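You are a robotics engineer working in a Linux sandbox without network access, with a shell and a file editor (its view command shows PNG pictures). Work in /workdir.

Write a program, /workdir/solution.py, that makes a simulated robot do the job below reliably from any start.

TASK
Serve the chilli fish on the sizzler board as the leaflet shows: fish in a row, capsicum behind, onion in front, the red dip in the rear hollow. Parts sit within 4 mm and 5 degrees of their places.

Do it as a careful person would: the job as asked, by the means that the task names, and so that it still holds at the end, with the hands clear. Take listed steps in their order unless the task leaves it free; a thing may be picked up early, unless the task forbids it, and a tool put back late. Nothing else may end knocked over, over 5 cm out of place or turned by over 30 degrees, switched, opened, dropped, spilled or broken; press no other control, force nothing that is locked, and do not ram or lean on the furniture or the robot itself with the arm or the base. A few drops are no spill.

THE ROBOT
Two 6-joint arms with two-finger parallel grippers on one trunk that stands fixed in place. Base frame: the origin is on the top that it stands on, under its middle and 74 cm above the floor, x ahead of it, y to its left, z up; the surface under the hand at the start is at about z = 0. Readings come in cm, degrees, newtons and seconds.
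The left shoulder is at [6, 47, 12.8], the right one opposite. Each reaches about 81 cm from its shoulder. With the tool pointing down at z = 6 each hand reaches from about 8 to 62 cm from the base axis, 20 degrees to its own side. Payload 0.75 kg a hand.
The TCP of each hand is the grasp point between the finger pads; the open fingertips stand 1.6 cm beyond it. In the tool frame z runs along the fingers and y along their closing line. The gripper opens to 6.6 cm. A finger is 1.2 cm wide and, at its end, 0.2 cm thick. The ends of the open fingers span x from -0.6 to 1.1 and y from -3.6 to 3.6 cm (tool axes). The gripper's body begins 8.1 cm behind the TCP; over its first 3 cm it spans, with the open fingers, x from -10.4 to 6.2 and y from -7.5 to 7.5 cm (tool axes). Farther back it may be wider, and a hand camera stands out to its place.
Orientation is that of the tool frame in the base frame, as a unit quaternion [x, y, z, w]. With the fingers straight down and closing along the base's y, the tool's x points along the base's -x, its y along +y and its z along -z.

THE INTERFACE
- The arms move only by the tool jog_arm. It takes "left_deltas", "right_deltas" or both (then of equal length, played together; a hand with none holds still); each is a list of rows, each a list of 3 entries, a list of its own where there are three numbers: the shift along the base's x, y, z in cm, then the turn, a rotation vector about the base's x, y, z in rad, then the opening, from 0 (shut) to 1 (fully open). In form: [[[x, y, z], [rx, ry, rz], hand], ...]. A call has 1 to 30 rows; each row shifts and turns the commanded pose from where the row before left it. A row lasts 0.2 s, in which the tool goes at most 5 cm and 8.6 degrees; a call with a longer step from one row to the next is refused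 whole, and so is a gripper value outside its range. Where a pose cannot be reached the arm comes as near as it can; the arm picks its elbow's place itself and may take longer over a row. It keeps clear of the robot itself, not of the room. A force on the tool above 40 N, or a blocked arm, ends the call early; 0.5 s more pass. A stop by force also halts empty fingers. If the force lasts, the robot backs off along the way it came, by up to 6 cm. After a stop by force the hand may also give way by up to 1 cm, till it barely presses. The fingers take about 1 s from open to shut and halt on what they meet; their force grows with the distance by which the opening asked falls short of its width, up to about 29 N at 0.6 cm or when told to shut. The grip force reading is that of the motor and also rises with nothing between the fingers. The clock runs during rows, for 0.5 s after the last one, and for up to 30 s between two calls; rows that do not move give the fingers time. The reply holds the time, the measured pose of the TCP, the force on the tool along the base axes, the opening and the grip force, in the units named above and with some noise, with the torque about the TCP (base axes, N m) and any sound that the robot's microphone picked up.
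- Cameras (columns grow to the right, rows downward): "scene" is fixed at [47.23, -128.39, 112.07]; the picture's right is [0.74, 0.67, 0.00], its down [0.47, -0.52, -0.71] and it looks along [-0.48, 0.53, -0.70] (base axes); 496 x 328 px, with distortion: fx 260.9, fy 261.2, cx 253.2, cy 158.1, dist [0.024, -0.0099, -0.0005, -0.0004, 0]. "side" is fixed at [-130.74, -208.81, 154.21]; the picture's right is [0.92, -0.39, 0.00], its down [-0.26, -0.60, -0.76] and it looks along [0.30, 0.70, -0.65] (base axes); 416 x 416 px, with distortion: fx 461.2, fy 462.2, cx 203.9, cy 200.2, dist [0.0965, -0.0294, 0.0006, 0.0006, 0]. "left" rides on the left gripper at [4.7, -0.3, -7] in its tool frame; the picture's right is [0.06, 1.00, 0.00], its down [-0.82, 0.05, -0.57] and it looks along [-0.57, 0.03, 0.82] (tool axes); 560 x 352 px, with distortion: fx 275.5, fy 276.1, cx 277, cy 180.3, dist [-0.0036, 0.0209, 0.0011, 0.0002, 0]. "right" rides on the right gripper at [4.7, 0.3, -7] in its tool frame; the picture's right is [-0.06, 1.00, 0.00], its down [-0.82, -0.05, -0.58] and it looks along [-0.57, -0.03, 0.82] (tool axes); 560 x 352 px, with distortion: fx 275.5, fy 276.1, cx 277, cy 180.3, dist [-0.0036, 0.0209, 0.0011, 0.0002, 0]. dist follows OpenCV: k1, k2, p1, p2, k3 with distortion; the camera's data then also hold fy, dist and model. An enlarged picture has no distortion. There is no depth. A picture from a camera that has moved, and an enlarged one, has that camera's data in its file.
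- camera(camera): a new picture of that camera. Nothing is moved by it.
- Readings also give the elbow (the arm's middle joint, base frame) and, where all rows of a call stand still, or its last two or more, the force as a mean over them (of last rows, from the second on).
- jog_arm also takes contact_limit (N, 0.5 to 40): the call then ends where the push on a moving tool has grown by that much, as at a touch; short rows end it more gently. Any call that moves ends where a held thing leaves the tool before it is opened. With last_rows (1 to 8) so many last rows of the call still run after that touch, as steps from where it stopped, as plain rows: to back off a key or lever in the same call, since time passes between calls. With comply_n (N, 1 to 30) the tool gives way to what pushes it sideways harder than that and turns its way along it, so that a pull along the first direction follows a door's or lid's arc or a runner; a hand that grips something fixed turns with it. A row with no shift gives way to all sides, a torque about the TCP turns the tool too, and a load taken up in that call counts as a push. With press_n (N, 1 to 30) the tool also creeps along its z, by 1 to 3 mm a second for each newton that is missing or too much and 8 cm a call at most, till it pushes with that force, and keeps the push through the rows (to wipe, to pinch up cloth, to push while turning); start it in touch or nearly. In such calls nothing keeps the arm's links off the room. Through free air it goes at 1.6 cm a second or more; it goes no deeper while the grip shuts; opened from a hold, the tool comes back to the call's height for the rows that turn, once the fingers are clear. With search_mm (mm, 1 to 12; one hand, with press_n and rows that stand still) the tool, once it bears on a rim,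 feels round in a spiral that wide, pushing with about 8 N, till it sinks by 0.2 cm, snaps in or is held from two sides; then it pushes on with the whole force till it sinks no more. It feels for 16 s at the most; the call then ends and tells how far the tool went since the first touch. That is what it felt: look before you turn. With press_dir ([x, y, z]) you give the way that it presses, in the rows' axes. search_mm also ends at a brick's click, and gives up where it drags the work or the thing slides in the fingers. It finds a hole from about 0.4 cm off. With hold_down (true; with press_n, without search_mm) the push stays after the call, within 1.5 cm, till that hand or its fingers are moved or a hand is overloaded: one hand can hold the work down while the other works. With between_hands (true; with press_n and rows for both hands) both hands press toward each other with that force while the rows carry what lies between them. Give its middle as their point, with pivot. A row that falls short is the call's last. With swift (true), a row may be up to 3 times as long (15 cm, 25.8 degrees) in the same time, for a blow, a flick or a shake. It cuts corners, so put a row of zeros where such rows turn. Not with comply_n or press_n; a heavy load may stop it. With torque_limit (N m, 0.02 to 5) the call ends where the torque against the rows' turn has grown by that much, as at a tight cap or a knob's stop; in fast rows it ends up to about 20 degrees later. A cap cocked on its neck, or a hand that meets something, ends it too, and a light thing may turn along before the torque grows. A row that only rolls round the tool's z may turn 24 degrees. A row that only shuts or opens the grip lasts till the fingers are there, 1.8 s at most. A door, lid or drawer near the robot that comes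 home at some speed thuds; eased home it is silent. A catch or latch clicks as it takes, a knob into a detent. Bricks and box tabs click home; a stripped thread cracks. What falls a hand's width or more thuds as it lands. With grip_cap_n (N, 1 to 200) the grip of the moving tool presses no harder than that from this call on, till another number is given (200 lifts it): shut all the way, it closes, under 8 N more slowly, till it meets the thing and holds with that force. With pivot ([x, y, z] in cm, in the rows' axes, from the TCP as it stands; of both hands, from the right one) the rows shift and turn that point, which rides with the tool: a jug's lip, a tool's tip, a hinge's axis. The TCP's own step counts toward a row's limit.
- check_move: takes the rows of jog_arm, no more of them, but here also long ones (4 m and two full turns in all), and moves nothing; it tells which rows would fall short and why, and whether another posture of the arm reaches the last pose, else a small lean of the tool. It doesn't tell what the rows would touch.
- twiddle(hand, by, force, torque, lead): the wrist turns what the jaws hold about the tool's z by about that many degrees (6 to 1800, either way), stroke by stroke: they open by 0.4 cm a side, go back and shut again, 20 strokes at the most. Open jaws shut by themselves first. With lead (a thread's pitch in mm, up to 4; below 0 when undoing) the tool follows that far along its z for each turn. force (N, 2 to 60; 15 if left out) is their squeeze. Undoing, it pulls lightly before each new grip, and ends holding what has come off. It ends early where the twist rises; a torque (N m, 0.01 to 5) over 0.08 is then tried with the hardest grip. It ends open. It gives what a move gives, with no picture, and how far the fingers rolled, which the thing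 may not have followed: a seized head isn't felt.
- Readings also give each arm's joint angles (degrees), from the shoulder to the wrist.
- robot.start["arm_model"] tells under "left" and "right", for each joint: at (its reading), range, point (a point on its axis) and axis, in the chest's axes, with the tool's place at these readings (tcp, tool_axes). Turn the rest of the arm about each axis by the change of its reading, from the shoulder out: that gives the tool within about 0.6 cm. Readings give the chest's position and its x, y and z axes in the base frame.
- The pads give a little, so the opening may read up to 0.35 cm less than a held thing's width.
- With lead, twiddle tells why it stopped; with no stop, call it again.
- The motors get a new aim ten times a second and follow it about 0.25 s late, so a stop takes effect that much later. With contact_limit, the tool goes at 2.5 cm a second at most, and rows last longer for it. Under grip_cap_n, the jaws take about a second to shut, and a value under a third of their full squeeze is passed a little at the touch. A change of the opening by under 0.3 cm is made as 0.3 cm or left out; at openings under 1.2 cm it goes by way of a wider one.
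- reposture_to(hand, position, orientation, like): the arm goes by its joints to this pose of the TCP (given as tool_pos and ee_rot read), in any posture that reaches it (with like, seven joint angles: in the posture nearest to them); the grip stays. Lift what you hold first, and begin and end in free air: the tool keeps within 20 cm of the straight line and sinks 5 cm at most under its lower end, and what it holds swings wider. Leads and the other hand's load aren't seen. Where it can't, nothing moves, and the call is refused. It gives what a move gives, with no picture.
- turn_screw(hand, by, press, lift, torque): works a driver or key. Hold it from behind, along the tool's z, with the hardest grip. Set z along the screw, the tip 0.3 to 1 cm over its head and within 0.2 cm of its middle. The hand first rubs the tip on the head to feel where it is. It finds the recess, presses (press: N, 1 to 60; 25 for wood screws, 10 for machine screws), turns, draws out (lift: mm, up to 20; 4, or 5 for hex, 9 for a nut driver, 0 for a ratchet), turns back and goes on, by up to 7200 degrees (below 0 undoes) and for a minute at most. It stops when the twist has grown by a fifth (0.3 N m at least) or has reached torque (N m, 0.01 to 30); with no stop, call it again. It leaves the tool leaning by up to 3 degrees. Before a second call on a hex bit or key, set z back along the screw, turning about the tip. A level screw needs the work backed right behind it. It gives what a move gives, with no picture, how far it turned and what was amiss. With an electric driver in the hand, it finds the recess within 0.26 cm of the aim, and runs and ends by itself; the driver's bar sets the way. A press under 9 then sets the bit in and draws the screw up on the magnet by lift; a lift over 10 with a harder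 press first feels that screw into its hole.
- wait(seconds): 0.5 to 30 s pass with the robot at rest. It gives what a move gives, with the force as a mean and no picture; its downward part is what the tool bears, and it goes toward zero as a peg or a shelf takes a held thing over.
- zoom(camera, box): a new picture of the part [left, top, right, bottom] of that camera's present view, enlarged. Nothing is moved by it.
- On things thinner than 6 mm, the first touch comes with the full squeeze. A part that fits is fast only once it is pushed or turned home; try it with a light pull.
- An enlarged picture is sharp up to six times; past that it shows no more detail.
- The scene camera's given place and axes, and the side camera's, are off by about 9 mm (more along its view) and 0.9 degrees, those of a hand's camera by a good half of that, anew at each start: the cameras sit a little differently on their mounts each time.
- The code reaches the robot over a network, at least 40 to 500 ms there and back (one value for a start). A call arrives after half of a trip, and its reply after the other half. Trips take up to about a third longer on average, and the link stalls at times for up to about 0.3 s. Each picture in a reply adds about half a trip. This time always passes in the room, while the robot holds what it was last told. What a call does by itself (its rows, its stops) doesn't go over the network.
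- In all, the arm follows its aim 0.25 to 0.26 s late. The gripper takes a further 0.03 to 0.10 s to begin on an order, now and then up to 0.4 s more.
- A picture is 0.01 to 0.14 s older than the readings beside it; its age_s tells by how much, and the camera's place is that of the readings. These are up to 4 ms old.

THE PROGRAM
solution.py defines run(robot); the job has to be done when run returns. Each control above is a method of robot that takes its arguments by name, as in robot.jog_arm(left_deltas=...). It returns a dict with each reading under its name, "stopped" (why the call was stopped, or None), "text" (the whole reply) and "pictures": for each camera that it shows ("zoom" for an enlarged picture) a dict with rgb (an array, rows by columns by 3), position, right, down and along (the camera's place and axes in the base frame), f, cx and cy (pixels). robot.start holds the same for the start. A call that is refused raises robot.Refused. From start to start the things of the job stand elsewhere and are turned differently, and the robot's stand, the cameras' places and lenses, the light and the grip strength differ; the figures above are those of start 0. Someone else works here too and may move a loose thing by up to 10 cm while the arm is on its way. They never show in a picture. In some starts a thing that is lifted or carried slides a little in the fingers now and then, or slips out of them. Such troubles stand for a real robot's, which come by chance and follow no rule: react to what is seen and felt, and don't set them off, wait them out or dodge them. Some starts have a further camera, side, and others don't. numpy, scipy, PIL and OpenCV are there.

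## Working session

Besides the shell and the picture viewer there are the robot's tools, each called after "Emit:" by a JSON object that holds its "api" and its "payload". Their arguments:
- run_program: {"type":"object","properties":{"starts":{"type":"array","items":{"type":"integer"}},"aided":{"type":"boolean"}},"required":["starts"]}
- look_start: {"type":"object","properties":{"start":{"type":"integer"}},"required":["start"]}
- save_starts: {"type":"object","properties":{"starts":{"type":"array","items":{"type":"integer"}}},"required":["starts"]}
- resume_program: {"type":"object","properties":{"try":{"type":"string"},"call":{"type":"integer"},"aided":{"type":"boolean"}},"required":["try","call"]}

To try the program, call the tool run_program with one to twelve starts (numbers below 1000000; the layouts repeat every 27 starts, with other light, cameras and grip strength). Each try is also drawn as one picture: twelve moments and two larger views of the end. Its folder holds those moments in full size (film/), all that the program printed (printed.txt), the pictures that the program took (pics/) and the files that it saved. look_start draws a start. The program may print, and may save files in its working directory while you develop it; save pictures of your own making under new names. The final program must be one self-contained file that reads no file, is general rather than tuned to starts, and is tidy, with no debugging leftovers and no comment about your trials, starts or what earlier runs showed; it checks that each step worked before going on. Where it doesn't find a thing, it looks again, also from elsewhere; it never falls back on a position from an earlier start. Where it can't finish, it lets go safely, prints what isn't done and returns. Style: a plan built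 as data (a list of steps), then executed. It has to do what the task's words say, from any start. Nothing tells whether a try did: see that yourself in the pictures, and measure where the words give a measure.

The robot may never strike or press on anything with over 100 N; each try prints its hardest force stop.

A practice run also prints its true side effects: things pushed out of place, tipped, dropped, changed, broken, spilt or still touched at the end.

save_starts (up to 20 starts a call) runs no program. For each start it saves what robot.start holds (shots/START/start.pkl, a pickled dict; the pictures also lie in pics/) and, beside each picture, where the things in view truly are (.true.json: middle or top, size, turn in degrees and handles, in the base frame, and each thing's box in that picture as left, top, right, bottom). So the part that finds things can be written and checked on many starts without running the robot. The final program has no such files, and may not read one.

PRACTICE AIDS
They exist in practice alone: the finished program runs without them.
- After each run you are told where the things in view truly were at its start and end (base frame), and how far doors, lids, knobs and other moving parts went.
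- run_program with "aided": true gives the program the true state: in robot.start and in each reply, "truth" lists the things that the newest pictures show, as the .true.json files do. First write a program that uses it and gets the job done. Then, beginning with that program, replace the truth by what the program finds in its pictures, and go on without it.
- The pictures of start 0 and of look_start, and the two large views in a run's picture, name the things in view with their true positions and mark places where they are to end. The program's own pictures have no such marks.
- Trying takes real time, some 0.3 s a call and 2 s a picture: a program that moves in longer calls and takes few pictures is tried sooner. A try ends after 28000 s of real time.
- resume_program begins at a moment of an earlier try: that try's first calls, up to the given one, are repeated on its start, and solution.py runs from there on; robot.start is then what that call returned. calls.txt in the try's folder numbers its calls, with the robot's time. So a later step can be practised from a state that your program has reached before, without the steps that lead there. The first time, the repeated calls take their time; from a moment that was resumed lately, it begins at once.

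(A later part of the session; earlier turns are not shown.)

```bash
cd /workdir; for r in runs/019*; do echo $r; grep -E "FINAL|CRASH|cwd" $r/notes.txt; grep -nE "TROUBLE|SPOIL|examine|UNSERVE|GO FAIL" $r/notes.txt | cut -c1-170 | head -42; done
```

```text
runs/019_start10
cwd /workdir/runs/019_start10
FINAL di(0.1 -0.2 0.0|0|0) fi(-0.0 0.1 0.0|0|0) fi(-0.0 -0.0 0.0|-1|0) fi(-0.1 0.1 0.0|0|0) fi(-0.1 0.0 0.0|-1|0) fi(-0.3 0.1 0.0|1|0) ca(-0.1 0.0 0.0|1|0) cafar on(-0.1 -0.0 0.0|-1|0) on(-0.2 0.1 0.0|0|0) so(-0.1 0.0 0.0|0|0) ch(-0.1 0.1 0.0|0|0) sp(0.1 -0.1 0.0|0|0) li(0.0 0.1 0.0|0|0) t=2791 spent 80 cpu 128
95:TROUBLE fish the fingers do not get down beside the fish
158:SPOIL fish 0 6.63
164:GO FAILED 229 [-0.13  0.   -0.11  0.01  0.23 -0.18] [ 33.58 -13.13   4.16] [-0.2  0.6 -0.1] 0.0 [ 41.22  16.28 109.48  31.47  43.41 102.16]
165:TROUBLE fish the right arm was stopped (stopped in row 3 (right hand): the held thing left the tool; the commanded pose is now the measured one)
350:   examine fish best 0.82 tilt 1 upright 0.82 [ 27.25 -28.56   0.47] TRUE-est [ 0.2  -0.02 -0.1 ] yaw -0.7 tilt 0 pic 461
360:GO FAILED 474 [0.   0.06 0.11 0.26 0.2  0.1 ] [ 27.17 -28.91   4.05] [ 1.   1.1 -2.2] 0.12218625022942917 [ 25.67 -11.68 149.14  48.4   28.46  95.33]
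361:TROUBLE fish the right arm was stopped (stopped in row 3 (right hand): the held thing left the tool; the commanded pose is now the measured one)
487:SPOIL capsicum 0 6.56
506:   examine capsicum best 0.69 tilt 88 upright 0.32 [ 25.99 -12.19   1.79] TRUE-est [ 0.07  0.05 -0.32] yaw -7.3 tilt 90 pic 661
507:SPOIL capsicum 1 7.06
524:TROUBLE capsicum spoiled
559:   examine capsicum best 0.78 tilt 164 upright 0.62 [ 26.86 -12.66   2.19] TRUE-est [ 0.17 -0.16 -0.17] yaw -154.8 tilt 171 pic 744
580:TROUBLE capsicum the capsicum is not where it was
613:TROUBLE capsicum the capsicum is not where it was
649:TROUBLE capsicum the capsicum is not where it was
685:TROUBLE capsicum the capsicum is not where it was
702:TROUBLE capsicum the capsicum is not where it was
738:TROUBLE capsicum the capsicum is not where it was
755:TROUBLE capsicum the capsicum is not where it was
772:TROUBLE capsicum the capsicum is not where it was
789:   examine capsicum best 0.73 tilt 91 upright 0.00 [ 32.86 -14.6    1.77] TRUE-est [ 0.1   0.21 -0.25] yaw 7.7 tilt 90 pic 1152
838:TROUBLE capsicum the capsicum cannot be brought to its place
895:SPOIL onion 0 7.05
901:GO FAILED 1312 [-0.13 -0.15 -0.38 -0.34  0.1   0.06] [ 46.93 -21.12   3.56] [-0.9 -0.5 -1.8] 0.0 [ 41.85  28.1   89.59 -27.75  58.58 -87.69]
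902:TROUBLE onion the right arm was stopped (stopped in row 3 (right hand): the held thing left the tool; the commanded pose is now the measured one)
943:GO FAILED 1380 [-0.01 -0.03 -0.3   0.26  0.15 -0.08] [ 33.16 -12.57   3.83] [-0.6  2.5  1.3] 0.3307054689341391 [ 63.62  51.6   49.37  11.38  52.22 142.53]
944:TROUBLE onion the left arm was stopped (stopped in row 3 (left hand): the held thing left the tool; the commanded pose is now the measured one)
965:GO FAILED 1423 [-0.03 -0.19  0.02 -0.01  0.2  -0.24] [ 33.39 -12.65   4.  ] [ 0.4  0.2 -1.7] 0.3818928262469244 [ 63.44  51.89  49.04  11.49  52.51 142.42]
966:TROUBLE onion the left arm was stopped (stopped in row 3 (left hand): the held thing left the tool; the commanded pose is now the measured one)
1167:   examine lime best 0.74 tilt 1 upright 0.74 [29.7  40.84  0.49] TRUE-est [-0.23 -0.12 -0.04] yaw -88.3 tilt 0 pic 1676
runs/019_start2
cwd /workdir/runs/019_start2
FINAL di(0.2 0.1 0.0|0|0) fi(-0.1 -0.0 0.0|0|0) fi(-0.2 -0.0 0.0|1|0) fi(-0.1 -0.2 0.0|-2|0) fi(-0.2 -0.2 0.0|-1|0) fi(-0.2 -0.2 0.0|-1|0) ca(-0.0 0.1 0.0|-1|0) cafar on(-0.1 -0.1 0.0|-1|0) on(-0.2 -0.2 0.0|-1|0) so(-0.1 -0.3 0.0|0|0) ch(-0.0 -0.1 0.0|0|0) sp(-0.0 0.0 0.0|-1|0) li(-0.2 -0.3 0.0|0|0) t=3185 spent 69 cpu 133
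215:SPOIL fish 0 6.56
234:   examine fish best 0.80 tilt 90 upright 0.00 [ 35.08 -21.51   1.9 ] TRUE-est [-0.27  0.2  -0.08] yaw -4.8 tilt 87 pic 300
235:SPOIL fish 1 7.06
252:TROUBLE fish spoiled
272:   examine fish best 0.79 tilt 166 upright 0.70 [ 35.29 -22.81   2.7 ] TRUE-est [-0.22  0.18 -0.1 ] yaw 30.3 tilt 168 pic 358
293:   examine fish best 0.82 tilt 89 upright 0.00 [ 35.51 -23.53   1.64] TRUE-est [-0.36  0.18  0.15] yaw -4.5 tilt 87 pic 390
342:TROUBLE fish the board is not where it was
438:SPOIL capsicum 0 6.56
455:TROUBLE capsicum spoiled
542:TROUBLE capsicum the capsicum is not where it was
573:TROUBLE capsicum the capsicum is not where it was
606:TROUBLE capsicum the capsicum is not where it was
637:TROUBLE capsicum the capsicum is not where it was
668:TROUBLE capsicum the capsicum is not where it was
699:TROUBLE capsicum the capsicum is not where it was
730:TROUBLE capsicum the capsicum is not where it was
761:TROUBLE capsicum the capsicum is not where it was
792:TROUBLE capsicum the capsicum is not where it was
823:TROUBLE capsicum the capsicum is not where it was
853:SPOIL onion 0 6.56
859:GO FAILED 1336 [-0.04 -0.06  0.   -0.    0.02  0.16] [ 47.41 -25.62   3.68] [-0.8  0.  -2.6] 0.0 [  33.36   19.52  104.62  -23.79   43.97 -110.51]
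860:TROUBLE onion the right arm was stopped (stopped in row 3 (right hand): the held thing left the tool; the commanded pose is now the measured one)
1040:TROUBLE chilli dip a pose is out of the left arm's reach
runs/019_start21
cwd /workdir/runs/019_start21
FINAL di(0.2 0.2 0.0|0|0) fi(0.1 0.1 0.0|0|0) fi(0.0 0.1 0.0|-1|0) fi(0.0 0.0 0.0|-1|0) fi(-0.1 -0.0 0.0|-1|0) fi(-0.1 -0.2 0.0|-1|0) ca(-0.1 0.1 0.0|-3|0) ca(-0.3 -0.1 0.0|0|0) on(-0.0 0.1 0.0|0|0) on(-0.0 0.0 0.0|-1|0) so(-0.1 0.1 0.0|0|0) ch(0.1 -0.1 0.0|0|0) sp(0.0 0.3 0.0|-1|0) li(-0.1 -0.2 0.0|0|1) t=1959 spent 42 cpu 73
268:TROUBLE fish the fish is not where it was
377:GO FAILED 495 [ 0.03  0.1  -0.36  0.3   0.16 -0.18] [31.31 -6.08  5.3 ] [ 0.3 -3.  -1. ] 0.05334698305667745 [  69.53   41.14   62.83  -15.87   61.83 -131.28]
378:TROUBLE capsicum the left arm was stopped (stopped in row 3 (left hand): the held thing left the tool; the commanded pose is now the measured one)
538:GO FAILED 694 [ 0.03  0.06 -0.08  0.25  0.05 -0.39] [31.34 -6.45  5.61] [-0.9  0.4 -2. ] 0.5620037622280901 [ 63.83  47.53  49.2    3.71  74.36 157.78]
539:TROUBLE onion the left arm was stopped (stopped in row 3 (left hand): the held thing left the tool; the commanded pose is now the measured one)
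710:   examine lime best 0.80 tilt 0 upright 0.80 [28.3  31.26  0.6 ] TRUE-est [ 0.04 -0.12 -0.15] yaw -89.9 tilt 0 pic 892
743:TROUBLE lime the lime is not where it was
761:   examine lime best 0.80 tilt 2 upright 0.80 [ 32.17 -10.65   1.53] TRUE-est [-0.03 -0.06 -0.08] yaw -84.7 tilt 1 pic 964
768:TROUBLE lime the lime is not where it was
786:   examine lime best 0.76 tilt 2 upright 0.76 [ 32.13 -10.71   1.46] TRUE-est [-0.01 -0.02 -0.01] yaw -173.7 tilt 1 pic 1004
793:TROUBLE lime the lime is not where it was
809:   examine lime best 0.70 tilt 2 upright 0.70 [ 32.12 -10.68   1.55] TRUE-est [ 0.01 -0.04 -0.1 ] yaw 99.8 tilt 1 pic 1042
runs/019_start26
cwd /workdir/runs/019_start26
FINAL di(0.2 0.2 0.0|0|0) fi(0.1 -0.0 0.0|-1|0) fi(0.1 -0.1 0.0|1|0) fi(0.1 -0.1 0.0|1|0) fi(0.1 -0.1 0.0|-3|0) fi(-0.1 0.0 0.0|-1|0) ca(0.0 -0.1 0.0|0|0) ca(0.0 0.0 0.0|-2|0) on(-0.0 0.2 0.0|-1|0) on(-0.0 0.1 0.0|-1|0) so(0.1 -0.1 0.0|0|0) ch(0.1 0.0 0.0|0|0) sp(0.0 -0.0 0.0|0|0) li(0.3 -0.1 -0.1|0|2) t=1865 spent 24 cpu 54
684:   examine lime best 0.75 tilt 1 upright 0.75 [28.99 40.73  0.48] TRUE-est [-0.06 -0.22 -0.03] yaw -94.0 tilt 0 pic 858
runs/019_start4
cwd /workdir/runs/019_start4
FINAL di(0.1 0.1 0.0|-1|0) fi(0.1 -0.1 0.0|0|1) fi(-0.1 -0.1 0.0|0|1) fi(-0.2 -0.2 0.0|-1|1) fi(-0.1 0.1 0.0|-1|1) fi(-0.1 0.0 0.1|1|1) ca(-0.1 -0.1 0.1|1|0) ca(-0.3 -0.0 0.1|1|0) on(0.1 -0.0 0.0|0|0) on(-0.1 0.1 0.0|1|0) so(0.2 0.2 0.0|0|0) ch(-0.0 0.3 0.0|0|0) sp(0.2 0.0 0.0|1|0) li(0.3 0.1 0.0|0|0) t=1378 spent 24 cpu 63
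327:TROUBLE capsicum the board is not where it was
626:   examine lime best 0.79 tilt 0 upright 0.79 [27.79 31.65  0.55] TRUE-est [-0.14 -0.1  -0.1 ] yaw 89.6 tilt 0 pic 732
runs/019_start9
cwd /workdir/runs/019_start9
FINAL di(-0.1 0.1 0.0|0|0) fi(0.3 0.1 0.0|0|1) fi(0.1 0.0 0.0|-2|1) fi(-0.1 -0.1 0.0|0|1) fi(-0.1 0.0 0.0|-1|1) fi(-0.2 -0.1 0.0|0|1) ca(-0.1 0.0 0.1|0|0) ca(-0.1 -0.1 0.1|0|0) on(-0.1 -0.1 0.0|-1|0) on(0.0 -0.2 0.0|0|0) so(0.1 0.1 0.0|0|0) ch(-0.2 0.0 0.0|0|0) sp(0.2 -0.1 0.0|1|0) li(0.2 0.3 0.0|0|0) t=2442 spent 57 cpu 91
181:TROUBLE fish the fingers do not get down beside the fish
240:GO FAILED 314 [-0.21 -0.02 -0.23 -0.36  0.28 -0.09] [ 34.31 -30.26   3.89] [ 0.5  1.1 -0.2] 0.0 [ 13.66   2.36 132.64  44.15  43.16  75.66]
241:TROUBLE fish the right arm was stopped (stopped in row 3 (right hand): the held thing left the tool; the commanded pose is now the measured one)
585:TROUBLE spoon the spoon cannot be brought to its place
608:TROUBLE spoon the spoon cannot be brought to its place
628:TROUBLE spoon the spoon cannot be brought to its place
657:TROUBLE spoon the spoon does not lie in the fingers as it should
674:TROUBLE spoon the spoon cannot be brought to its place
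700:TROUBLE spoon the spoon does not lie in the fingers as it should
729:TROUBLE spoon the spoon does not lie in the fingers as it should
802:   examine lime best 0.83 tilt 0 upright 0.83 [28.37 35.56  0.64] TRUE-est [-0.8  -0.33 -0.19] yaw -100.4 tilt 0 pic 1111
```

```bash
cd /workdir; cat > dev/nn.sh <<'E'
#!/bin/bash
# nn.sh run start from to
sed -n "$3,$4p" /workdir/runs/$1_start$2/notes.txt | grep -vE "^(keep|find)" | sed -E 's/ +/ /g;s/\[ /[/g;s/ \]/]/g;s/Room\(opening=//;s/, keep.*cost=[0-9.]+\)//' | cut -c1-${5:-190}
E
chmod +x dev/nn.sh; N=dev/nn.sh; $N 019 10 87 95; $N 019 10 158 165; $N 019 10 351 361; $N 019 10 895 902;  $N 019 10 935 944; echo; $N 019 21 369 378; $N 019 21 531 539; echo;  $N 019 9 174 181; $N 019 9 233 241
```

```text
 align tray 0.96 44 0.15 [-0.05 0.17 0.01 0.1 0.01 0.2]
 measure fish 0.89 45 0.01 [26.3 -12.76 0.41] -10.2 TRUE-est [0.07 -0.16 -0.04] yaw -0.4 tilt 0 pic 114
CHECK fish 0 40.12 -15.7 t=176 far
LEG left [0. 0.2 1.3] 4.55 tip 0.81 lean 20 cost 7.3 [26.3 -12.77] -> [35.14 26.36 1.9] 5 tilt 0
 home fish 0.93 45 0.01 [26.67 -13. 0.41] -10.3 TRUE-est [-0.3 0.07 -0.04] yaw -0.3 tilt 0 pic 117
 home fish 0.89 46 0.01 [26.27 -12.74 0.45] -10.6 TRUE-est [0.1 -0.19 -0.07] yaw 0.0 tilt 0 pic 120
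 home fish 0.85 43 0.01 [26.28 -12.77 0.35] -10.4 TRUE-est [0.09 -0.16 0.02] yaw -0.2 tilt 0 pic 122
 at 0.7 [0.01 0.26 -0.36 0.01 0.01 0.] [2. -4.3 -0.2]
TROUBLE fish the fingers do not get down beside the fish
SPOIL fish 0 6.63
 home fish 0.92 47 0.02 [33.54 -13.01 0.43] 9.5 TRUE-est [0.12 -0.17 -0.05] yaw -0.1 tilt 0 pic 220
 home fish 0.89 45 0.01 [33.53 -13.01 0.4] 9.8 TRUE-est [0.13 -0.16 -0.02] yaw -0.4 tilt 0 pic 223
 home fish 0.87 47 0.01 [33.54 -13.01 0.36] 10.6 TRUE-est [0.13 -0.16 0.02] yaw -1.2 tilt 0 pic 225
 at 0.7 [-0.02 -0.04 -0.05 0. 0.01 0.] [0. 0.1 1.2]
 shut 4.39 4.45 4.60
GO FAILED 229 [-0.13 0. -0.11 0.01 0.23 -0.18] [33.58 -13.13 4.16] [-0.2 0.6 -0.1] 0.0 [41.22 16.28 109.48 31.47 43.41 102.16]
TROUBLE fish the right arm was stopped (stopped in row 3 (right hand): the held thing left the tool; the commanded pose is now the measured one)
 align tray 0.97 38 0.07 [-0.04 -0.04 0.01 -0.02 0.02 0.03]
 measure fish 0.94 44 0.01 [27.17 -28.63 0.41] -17.9 TRUE-est [0.27 0.02 -0.04] yaw -0.7 tilt 0 pic 463
CHECK fish 0 39.85 -23.4 t=746 far
LEG right [0. 0.2 1.3] 4.55 tip 0.90 lean 29 cost 9.0 [27.17 -28.63] -> [36.74 10.05 1.9] 5 tilt 0
 home fish 0.89 54 0.02 [27.11 -28.49 0.45] -18.3 TRUE-est [0.33 -0.12 -0.08] yaw -0.3 tilt 0 pic 465
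 home fish 0.92 46 0.01 [27.19 -28.6 0.39] -17.9 TRUE-est [0.25 -0.01 -0.01] yaw -0.8 tilt 0 pic 468
 home fish 0.86 41 0.01 [27.19 -28.64 0.37] -18.1 TRUE-est [0.25 0.03 0.01] yaw -0.6 tilt 0 pic 470
 at 0.7 [-0.12 -0.06 -0.02 -0. -0. 0.] [0.6 -0.6 1.9]
 shut 4.42 4.55 4.60
GO FAILED 474 [0. 0.06 0.11 0.26 0.2 0.1] [27.17 -28.91 4.05] [1. 1.1 -2.2] 0.12218625022942917 [25.67 -11.68 149.14 48.4 28.46 95.33]
TROUBLE fish the right arm was stopped (stopped in row 3 (right hand): the held thing left the tool; the commanded pose is now the measured one)
SPOIL onion 0 7.05
 home onion 0.93 52 0.02 [47.37 -21.2 0.57] -125.5 TRUE-est [0.01 -0.09 -0.12] yaw -0.1 tilt 0 pic 1303
 home onion 0.96 39 0.01 [47.16 -21.35 0.56] -125.6 TRUE-est [0.21 0.05 -0.12] yaw -0.0 tilt 0 pic 1306
 home onion 0.96 40 0.01 [47.21 -21.3 0.46] -125.8 TRUE-est [0.17 0.01 -0.01] yaw 0.1 tilt 0 pic 1308
 at 0.7 [-0.02 -0.08 0.05 -0. 0. 0.] [-0.3 0.8 1.4]
 shut 3.40 3.50 6.50
GO FAILED 1312 [-0.13 -0.15 -0.38 -0.34 0.1 0.06] [46.93 -21.12 3.56] [-0.9 -0.5 -1.8] 0.0 [41.85 28.1 89.59 -27.75 58.58 -87.69]
TROUBLE onion the right arm was stopped (stopped in row 3 (right hand): the held thing left the tool; the commanded pose is now the measured one)
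 measure onion 0.97 38 0.02 [33.21 -12.84 0.42] 178.9 TRUE-est [0.15 -0.05 0.03] yaw -0.5 tilt 0 pic 1367
CHECK onion 1 26.18 -96.5 t=2177 far
LEG left [0. 0.25 0.8] 3.60 tip 0.65 lean 29 cost 8.4 [33.21 -12.84] -> [32.32 13.33 1.9] -84 tilt 0
 home onion 0.98 38 0.03 [33.7 -12.91 0.4] 178.9 TRUE-est [-0.33 0.02 0.05] yaw -0.5 tilt 0 pic 1370
 home onion 0.97 38 0.02 [33.19 -12.79 0.41] 179.2 TRUE-est [0.18 -0.09 0.04] yaw -0.8 tilt 0 pic 1374
 home onion 0.97 38 0.01 [33.22 -12.84 0.4] 179.1 TRUE-est [0.15 -0.05 0.05] yaw -0.8 tilt 0 pic 1376
 at 0.7 [0.05 0.09 -0.12 0. 0. 0.01] [-2.4 4. -0.3]
 shut 3.54 3.60 3.80
GO FAILED 1380 [-0.01 -0.03 -0.3 0.26 0.15 -0.08] [33.16 -12.57 3.83] [-0.6 2.5 1.3] 0.3307054689341391 [63.62 51.6 49.37 11.38 52.22 142.53]
TROUBLE onion the left arm was stopped (stopped in row 3 (left hand): the held thing left the tool; the commanded pose is now the measured one)

 align dish 0.66 14 0.09 [0.04 0.07 0.03 0.01 -0.09 0.1]
 align board 0.98 35 0.14 [-0.03 -0.05 0.03 -0.03 -0.13 -0.09]
 home capsicum 0.89 38 0.02 [31.45 -6.28 1.97] -118.2 TRUE-est [0. 0.04 0.08] yaw -0.6 tilt 0 pic 488
 align dish 0.47 10 0.10 [0. 0.04 0.03 0.08 -0.05 -0.03]
 align board 0.98 33 0.14 [0. 0.01 0.02 0.03 -0.14 -0.02]
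 home capsicum 0.88 38 0.02 [31.45 -6.27 1.95] -118.1 TRUE-est [0. 0.04 0.1] yaw -0.6 tilt 0 pic 491
 at 0.7 [-0.04 -0.06 -0.05 0. -0. -0.] [0.3 0. 1.6]
 shut 3.50 3.60 3.40
GO FAILED 495 [0.03 0.1 -0.36 0.3 0.16 -0.18] [31.31 -6.08 5.3] [0.3 -3. -1.] 0.05334698305667745 [69.53 41.14 62.83 -15.87 61.83 -131.28]
TROUBLE capsicum the left arm was stopped (stopped in row 3 (left hand): the held thing left the tool; the commanded pose is now the measured one)
 align board 0.97 33 0.30 [-0.07 -0. 0.01 -0.01 0.01 -0.04]
 home onion 0.99 38 0.03 [31.27 -6.54 2.05] -177.6 TRUE-est [-0.03 0.09 0.] yaw -0.1 tilt 0 pic 686
 align dish 0.40 8 0.20 [0.05 0.1 0.04 0.08 -0.05 0.03]
 align board 0.96 28 0.30 [-0. -0. 0. -0. 0. -0.01]
 home onion 0.97 38 0.03 [31.27 -6.39 2.04] -177.6 TRUE-est [-0.03 -0.06 0.01] yaw -0.2 tilt 0 pic 689
 at 0.7 [-0.09 0.18 -0.17 0.01 0. -0.] [0. 1.3 0.5]
 shut 3.63 3.60 3.30
GO FAILED 694 [0.03 0.06 -0.08 0.25 0.05 -0.39] [31.34 -6.45 5.61] [-0.9 0.4 -2.] 0.5620037622280901 [63.83 47.53 49.2 3.71 74.36 157.78]
TROUBLE onion the left arm was stopped (stopped in row 3 (left hand): the held thing left the tool; the commanded pose is now the measured one)

 align dish 0.83 18 0.09 [0.06 0.24 0.03 0.02 -0.12 0.11]
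 align board 0.98 40 0.12 [-0.04 -0.15 0.04 -0.02 -0.12 -0.11]
 home fish 0.79 55 0.03 [28.46 -6.35 1.99] 63.4 TRUE-est [0.08 -0.02 -0.01] yaw 1.0 tilt 0 pic 227
 align dish 0.62 14 0.10 [0.03 0.15 0.01 -0. -0.08 0.08]
 align board 0.99 38 0.14 [-0.02 -0.11 0.04 -0.02 -0.1 -0.08]
 home fish 0.66 55 0.03 [28.44 -6.36 1.9] 63.8 TRUE-est [0.1 -0.01 0.08] yaw 0.6 tilt 0 pic 229
 at 0.7 [-0.05 0.21 -0.47 0. 0. 0.] [-0.8 0.5 -1.2]
TROUBLE fish the fingers do not get down beside the fish
CHECK fish 0 38.50 -9.5 t=632 far
LEG right [0. 0.2 1.3] 4.55 tip 0.90 lean 29 cost 7.9 [34.38 -29.96] -> [37.27 8.43 1.9] 4 tilt 0
 home fish 0.89 51 0.02 [34.4 -29.99 0.46] -4.9 TRUE-est [0.1 -0.03 -0.09] yaw 0.4 tilt 0 pic 304
 home fish 0.91 45 0.01 [34.37 -30.02 0.43] -4.6 TRUE-est [0.14 -0. -0.05] yaw 0.1 tilt 0 pic 308
 home fish 0.91 40 0.01 [34.39 -29.95 0.39] -4.6 TRUE-est [0.11 -0.08 -0.02] yaw 0.1 tilt 0 pic 310
 at 0.7 [0. 0.02 0.09 0. -0.01 0.] [0.2 -0.1 1.2]
 shut 4.44 4.55 4.70
GO FAILED 314 [-0.21 -0.02 -0.23 -0.36 0.28 -0.09] [34.31 -30.26 3.89] [0.5 1.1 -0.2] 0.0 [13.66 2.36 132.64 44.15 43.16 75.66]
TROUBLE fish the right arm was stopped (stopped in row 3 (right hand): the held thing left the tool; the commanded pose is now the measured one)
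```

```bash
cd /workdir && wc -l src/*.py && cat src/10_geom.py src/20_arm.py
```

```text
   96 src/10_geom.py
  198 src/20_arm.py
  205 src/30_view.py
  196 src/40_shapes.py
  115 src/45_sight.py
   68 src/50_calib.py
  172 src/55_kinds.py
  224 src/60_scene.py
   89 src/65_route.py
  454 src/70_work.py
   27 src/80_plan.py
 1844 total
import collections
import contextlib
import copy
import itertools

import cv2
import numpy as np
from scipy import ndimage
from scipy.spatial.transform import Rotation


# ------------------------------------------------------------------ geometry
# Poses are 4 x 4 matrices in cm; yaws are in degrees.

UP = np.array([0.0, 0.0, 1.0])
DOWN = np.diag([-1.0, 1.0, -1.0])


def turn(rotvec):
    return cv2.Rodrigues(np.asarray(rotvec, float))[0]


def rotvec_of(matrix):
    return Rotation.from_matrix(matrix[:3, :3]).as_rotvec()


def pose(position=(0, 0, 0), rotation=np.eye(3)):
    result = np.eye(4)
    result[:3, :3], result[:3, 3] = rotation, position
    return result


def flat(x=0.0, y=0.0, z=0.0, yaw=0.0):
    """The pose of something that stands level."""
    return pose((x, y, z), turn(UP * np.radians(yaw)))


def inverse(frame):
    return pose(-frame[:3, :3].T @ frame[:3, 3], frame[:3, :3].T)


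def place(frame, points):
    return np.asarray(points, float) @ frame[:3, :3].T + frame[:3, 3]


def moved(frames, shift):
    result = np.array(frames)
    result[..., :3, 3] += shift
    return result


def offset(frame, goal):
    """Shift and rotation vector from one pose to another, along the base axes."""
    return np.r_[goal[:3, 3] - frame[:3, 3], cv2.Rodrigues(goal[:3, :3] @ frame[:3, :3].T)[0].ravel()]


def apart(first, second):
    """The level distance between two poses."""
    return np.linalg.norm(first[:2, 3] - second[:2, 3])


def shifted(frame, step):
    """A pose moved by a shift and a rotation vector about its origin, both along the base axes."""
    return pose(frame[:3, 3] + step[:3], turn(step[3:]) @ frame[:3, :3])


def yaw_of(frame):
    return np.degrees(np.arctan2(frame[1, 0] - frame[0, 1], frame[0, 0] + frame[1, 1]))


def tilt_of(frame):
    return np.degrees(np.arccos(np.clip(frame[2, 2], -1, 1)))


def levelled(frame, pivot):
    """A pose set level by turning it about one of its points."""
    return flat(*place(frame, pivot), yaw_of(frame)) @ pose(-np.asarray(pivot, float))


def wrap(angle, period=360.0):
    return (angle + period / 2) % period - period / 2


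def unit(vectors):
    return vectors / (np.linalg.norm(vectors, axis=-1, keepdims=True) + 1e-12)


def at_height(points, z):
    return np.c_[points, np.zeros(len(points)) + z]


def tool_pose(position, yaw=0.0, lean=0.0):
    """Fingers down, the camera looking toward yaw; lean tips the fingers that way."""
    return pose(position, turn(UP * np.radians(yaw)) @ turn([0, -np.radians(lean), 0]) @ DOWN)


# ------------------------------------------------------------------ the arms

JOINTS = [0, 1, 3, 4, 5, 6]
FULL_GAP = 6.6
FULL_SPAN = 59.3
STILL = [[0, 0, 0], [0, 0, 0]]


class Trouble(Exception):
    """A step did not work; the message says why."""


def camera_pose(picture):
    axes = np.transpose([picture["right"], picture["down"], picture["along"]])
    return pose(picture["position"], Rotation.from_matrix(axes).as_matrix())


class Arm:
    """One arm. Its pose follows from the readings, the calibrated joint bias and the drift seen on the spot."""

    def __init__(self, robot, side):
        self.robot, self.side = robot, side
        self.sign = 1 if side == "left" else -1
        model = robot.start["arm_model"][side]
        chest = np.array(robot.start["chest position"], float)
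        self.rest = np.radians(model["at"])[JOINTS]
        self.range = np.radians(model["range"])[JOINTS]
        self.points = np.array(model["point"])[JOINTS] + chest
        self.axes = unit(np.array(model["axis"], float)[JOINTS])
        self.tool = pose(model["tcp"] + chest, Rotation.from_matrix(np.transpose(model["tool_axes"])).as_matrix())
        self.shoulder = self.points[1]
        self.upper, self.fore, self.hand = np.linalg.norm(
            np.diff([*self.points[[1, 2, 4]], self.tool[:3, 3]], axis=0), axis=1)
        self.bias = np.zeros(6)
        self.drift = np.eye(4)
        self.slack = np.zeros(6)
        self.grip = 1.0
        self.read(robot.start)
        self.given_mount = inverse(self.pose) @ camera_pose(robot.start["pictures"][side])
        self.mount = self.given_mount

    def forward(self, q):
        """The tool's pose, and a point and the axis of each joint."""
        frame, points, axes = np.eye(4), [], []
        for point, axis, angle in zip(self.points, self.axes, q - self.rest):
            points.append(frame[:3, :3] @ point + frame[:3, 3])
            axes.append(frame[:3, :3] @ axis)
            rotation = turn(axis * angle)
            frame = frame @ pose(point - rotation @ point, rotation)
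        return frame @ self.tool, np.array(points), np.array(axes)

    def solve(self, goal, q):
        """Joint angles for a pose, and whether they reach it within the joints' limits."""
        q = np.array(q, float)
        for _ in range(40):
            frame, points, axes = self.forward(q)
            error = offset(frame, goal) * [1, 1, 1, 20, 20, 20]
            if np.abs(error).max() < 1e-3:
                break
            jacobian = np.vstack([np.cross(axes, frame[:3, 3] - points).T, 20 * axes.T])
            step = np.linalg.solve(jacobian.T @ jacobian + 0.05 * np.eye(6), jacobian.T @ error)
            q += step * min(1, 0.3 / np.abs(step).max())
        return q, np.minimum(q - self.range[:, 0], self.range[:, 1] - q).min() > 0.01 and np.abs(error).max() < 0.03

    def behind(self, tools, distance):
        """The point that lies so far up the hand, seen from the shoulder."""
        return tools[..., :3, 3] - distance * tools[..., :3, 2] - self.shoulder

    def wrist(self, tools):
        """For poses: how far the wrist is from the shoulder, and by how many degrees it is bent and rolled."""
        wrist = self.behind(tools, self.hand)
        span = np.linalg.norm(wrist, axis=-1, keepdims=True)
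        bend = np.arccos(np.clip((span ** 2 + self.fore ** 2 - self.upper ** 2) / (2 * span * self.fore), -1, 1))
        slope = np.arcsin(wrist[..., 2:] / span) - bend
        forearm = np.concatenate([unit(wrist[..., :2]) * np.cos(slope), np.sin(slope)], -1)
        x, y, z = np.moveaxis((forearm[..., None] * tools[..., :3, :3]).sum(-2), -1, 0)
        return span[..., 0], np.degrees(np.arccos(np.clip(z, -1, 1))), np.degrees(np.arctan2(-y, -x))

    def strain(self, tools):
        """How near poses are to the edge of the reach: 0 well inside, 1 at the edge, infinite beyond."""
        span, pitch, roll = self.wrist(tools)
        near = 15.3 + 2.7 * np.minimum(1, 2 * np.abs(np.sin(np.radians(roll))))
        body = np.linalg.norm(self.behind(tools, 9)[..., :2], axis=-1)
        inward = -self.sign * self.bearing(tools, self.hand)
        worst = 1 + np.max([(span - FULL_SPAN) / 5, (pitch - 119) / 14, (20 - pitch) / 15, (np.abs(roll) - 160) / 20,
                            (near - body) / 3, (inward - 75) / 8], axis=0)
        return np.where(worst > 1, np.inf, np.maximum(worst, 0) ** 2)

    def drawn_in(self, tool):
        """A pose moved toward the shoulder or away from it till the arm reaches it."""
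        wrist, body = self.behind(tool, self.hand), self.behind(tool, 9)
        outward = max(18 - np.hypot(*body[:2]), 0) - max(np.linalg.norm(wrist) - FULL_SPAN, 0) * 1.1
        return moved(tool, outward * unit(body * [1, 1, 0]))

    def bearing(self, tools, distance=0):
        x, y, _ = np.moveaxis(self.behind(tools, distance), -1, 0)
        return np.degrees(np.arctan2(y, x))

    def way(self, goal, step):
        """Poses along the straight way to a pose, turning the way round that the wrist can."""
        ends = self.pose, goal
        rough = [self.bearing(tool, self.hand) + self.wrist(tool)[2] for tool in ends]
        yaws = [yaw + wrap(yaw_of(tool @ pose(rotation=DOWN)) - yaw) for tool, yaw in zip(ends, rough)]
        leans = [rotvec_of(inverse(tool_pose(UP, yaw)) @ tool) for tool, yaw in zip(ends, yaws)]
        rolls = [yaw - self.bearing(tool) for tool, yaw in zip(ends, yaws)]
        spots = [tool[:3, 3] for tool in ends]
        angle = abs(yaws[1] - yaws[0]) + np.degrees(np.linalg.norm(leans[1] - leans[0]))
        count = int(np.ceil(max(np.linalg.norm(spots[1] - spots[0]) / step, angle / min(6.0, 3 * step), 1)))
        tools = []
        for share in np.arange(count + 1) / count:
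            spot, roll, lean = (a + share * (b - a) for a, b in (spots, rolls, leans))
            tools.append(tool_pose(spot, roll + self.bearing(pose(spot))) @ pose(rotation=turn(lean)))
        return tools

    def read(self, reply):
        side = self.side
        read = pose(reply[side + "_tool_pos"], Rotation.from_quat(reply[side + "_ee_rot"]).as_matrix())
        self.reading = self.solve(read, np.radians(reply[side + "_joint angles"])[JOINTS])[0]
        self.gap = reply[side + "_finger_gap"]
        self.force = np.array(reply[side + "_contact_force"])
        self.reply = reply

    @property
    def pose(self):
        return self.drift @ self.forward(self.reading + self.bias)[0]

    def send(self, rows, **options):
        reply = self.robot.jog_arm(**{self.side + "_deltas": rows}, **options)
        self.read(reply)
        return reply["stopped"]

    def dead_band(self, q):
        """By how much the command leads each joint in the middle of its dead band, and half that band's width."""
        reach = np.hypot(*(self.forward(q)[1][4] - self.shoulder)[:2])
        return (np.radians([0, -0.1 - 0.025 * reach, -0.45, 0, 0, 0]),
                np.radians([0.09, 0.18 + 0.02 * reach, 0.31, 0.03, 0.06, 0.07]))

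    def follow(self, tools, rest=1):
        """Passes through poses, leading each joint by its friction, then stands still for some rows."""
        before, slack, run, rows = self.reading, self.slack, np.zeros(6), []
        sag, band = self.dead_band(before)
        aim = self.forward(before + sag + slack * band)[0]
        for tool in tools:
            q, reached = self.solve(inverse(self.drift) @ tool, before + self.bias)
            if not reached:
                raise Trouble("a pose is out of the %s arm's reach" % self.side)
            q -= self.bias
            push = np.clip((q - before) / np.radians(0.08), -1, 1)
            slack = slack + np.abs(push) * (np.sign(push) - slack)
            run = np.where(run * push > -1e-9, run, 0) + q - before
            sag, band = self.dead_band(q)
            step = offset(aim, self.forward(q + sag + slack * band)[0])
            pieces = int(max(np.linalg.norm(step[:3]) / 4.8, np.linalg.norm(step[3:]) / 0.145)) + 1
            rows += [[list(step[:3] / pieces), list(step[3:] / pieces), self.grip]] * pieces
            aim, before = shifted(aim, step), q
        rows += [STILL + [self.grip]] * rest
        for first in range(0, len(rows), 30):
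            stopped = self.send(rows[first:first + 30])
            if stopped:
                self.slack = np.ones(6) * [0, 1, 1, 0, 0, 0]
                raise Trouble("the %s arm was stopped (%s)" % (self.side, stopped))
        excess = self.reading - before
        run = np.degrees(run + excess)
        self.slack = np.where((run * slack > 0.15) | (np.abs(run) > 1), np.sign(run), np.clip(slack - excess / band, -1, 1))

    def eased(self, goal):
        """A goal without a last small lift, which the shoulder's friction would spoil."""
        rise = goal[2, 3] - self.pose[2, 3]
        return moved(goal, -rise * UP) if 0 < rise < 0.3 else goal

    def miss(self, goal):
        return np.abs(offset(self.pose, self.eased(goal)) * [1, 1, 1, 6, 6, 6]).max()

    def go(self, goal, step=3.0, within=1.0, tries=3):
        """Moves straight to a pose, by step cm a row, and tries again till it is within so many cm."""
        for _ in range(tries):
            self.follow(self.way(self.eased(goal), step)[1:], 1 if within > 0.3 else 4)
            if self.miss(goal) < within:
                return
        if self.miss(goal) > within + 1.2:
            raise Trouble("the %s hand does not get where it should" % self.side)

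    def glide(self, goal, step):
        """Moves straight toward a pose, as far as the arm reaches."""
        self.follow([self.drawn_in(tool) for tool in self.way(goal, step)[1:]])

    def set_gap(self, gap, **options):
        self.grip = float(np.clip(gap / FULL_GAP, 0, 1))
        self.send([STILL + [self.grip]] * 3, **options)

    def open(self):
        if self.grip < 1:
            self.set_gap(FULL_GAP)

    def look(self):
        return View(self.robot.camera(camera=self.side)["pictures"][self.side], self)
```

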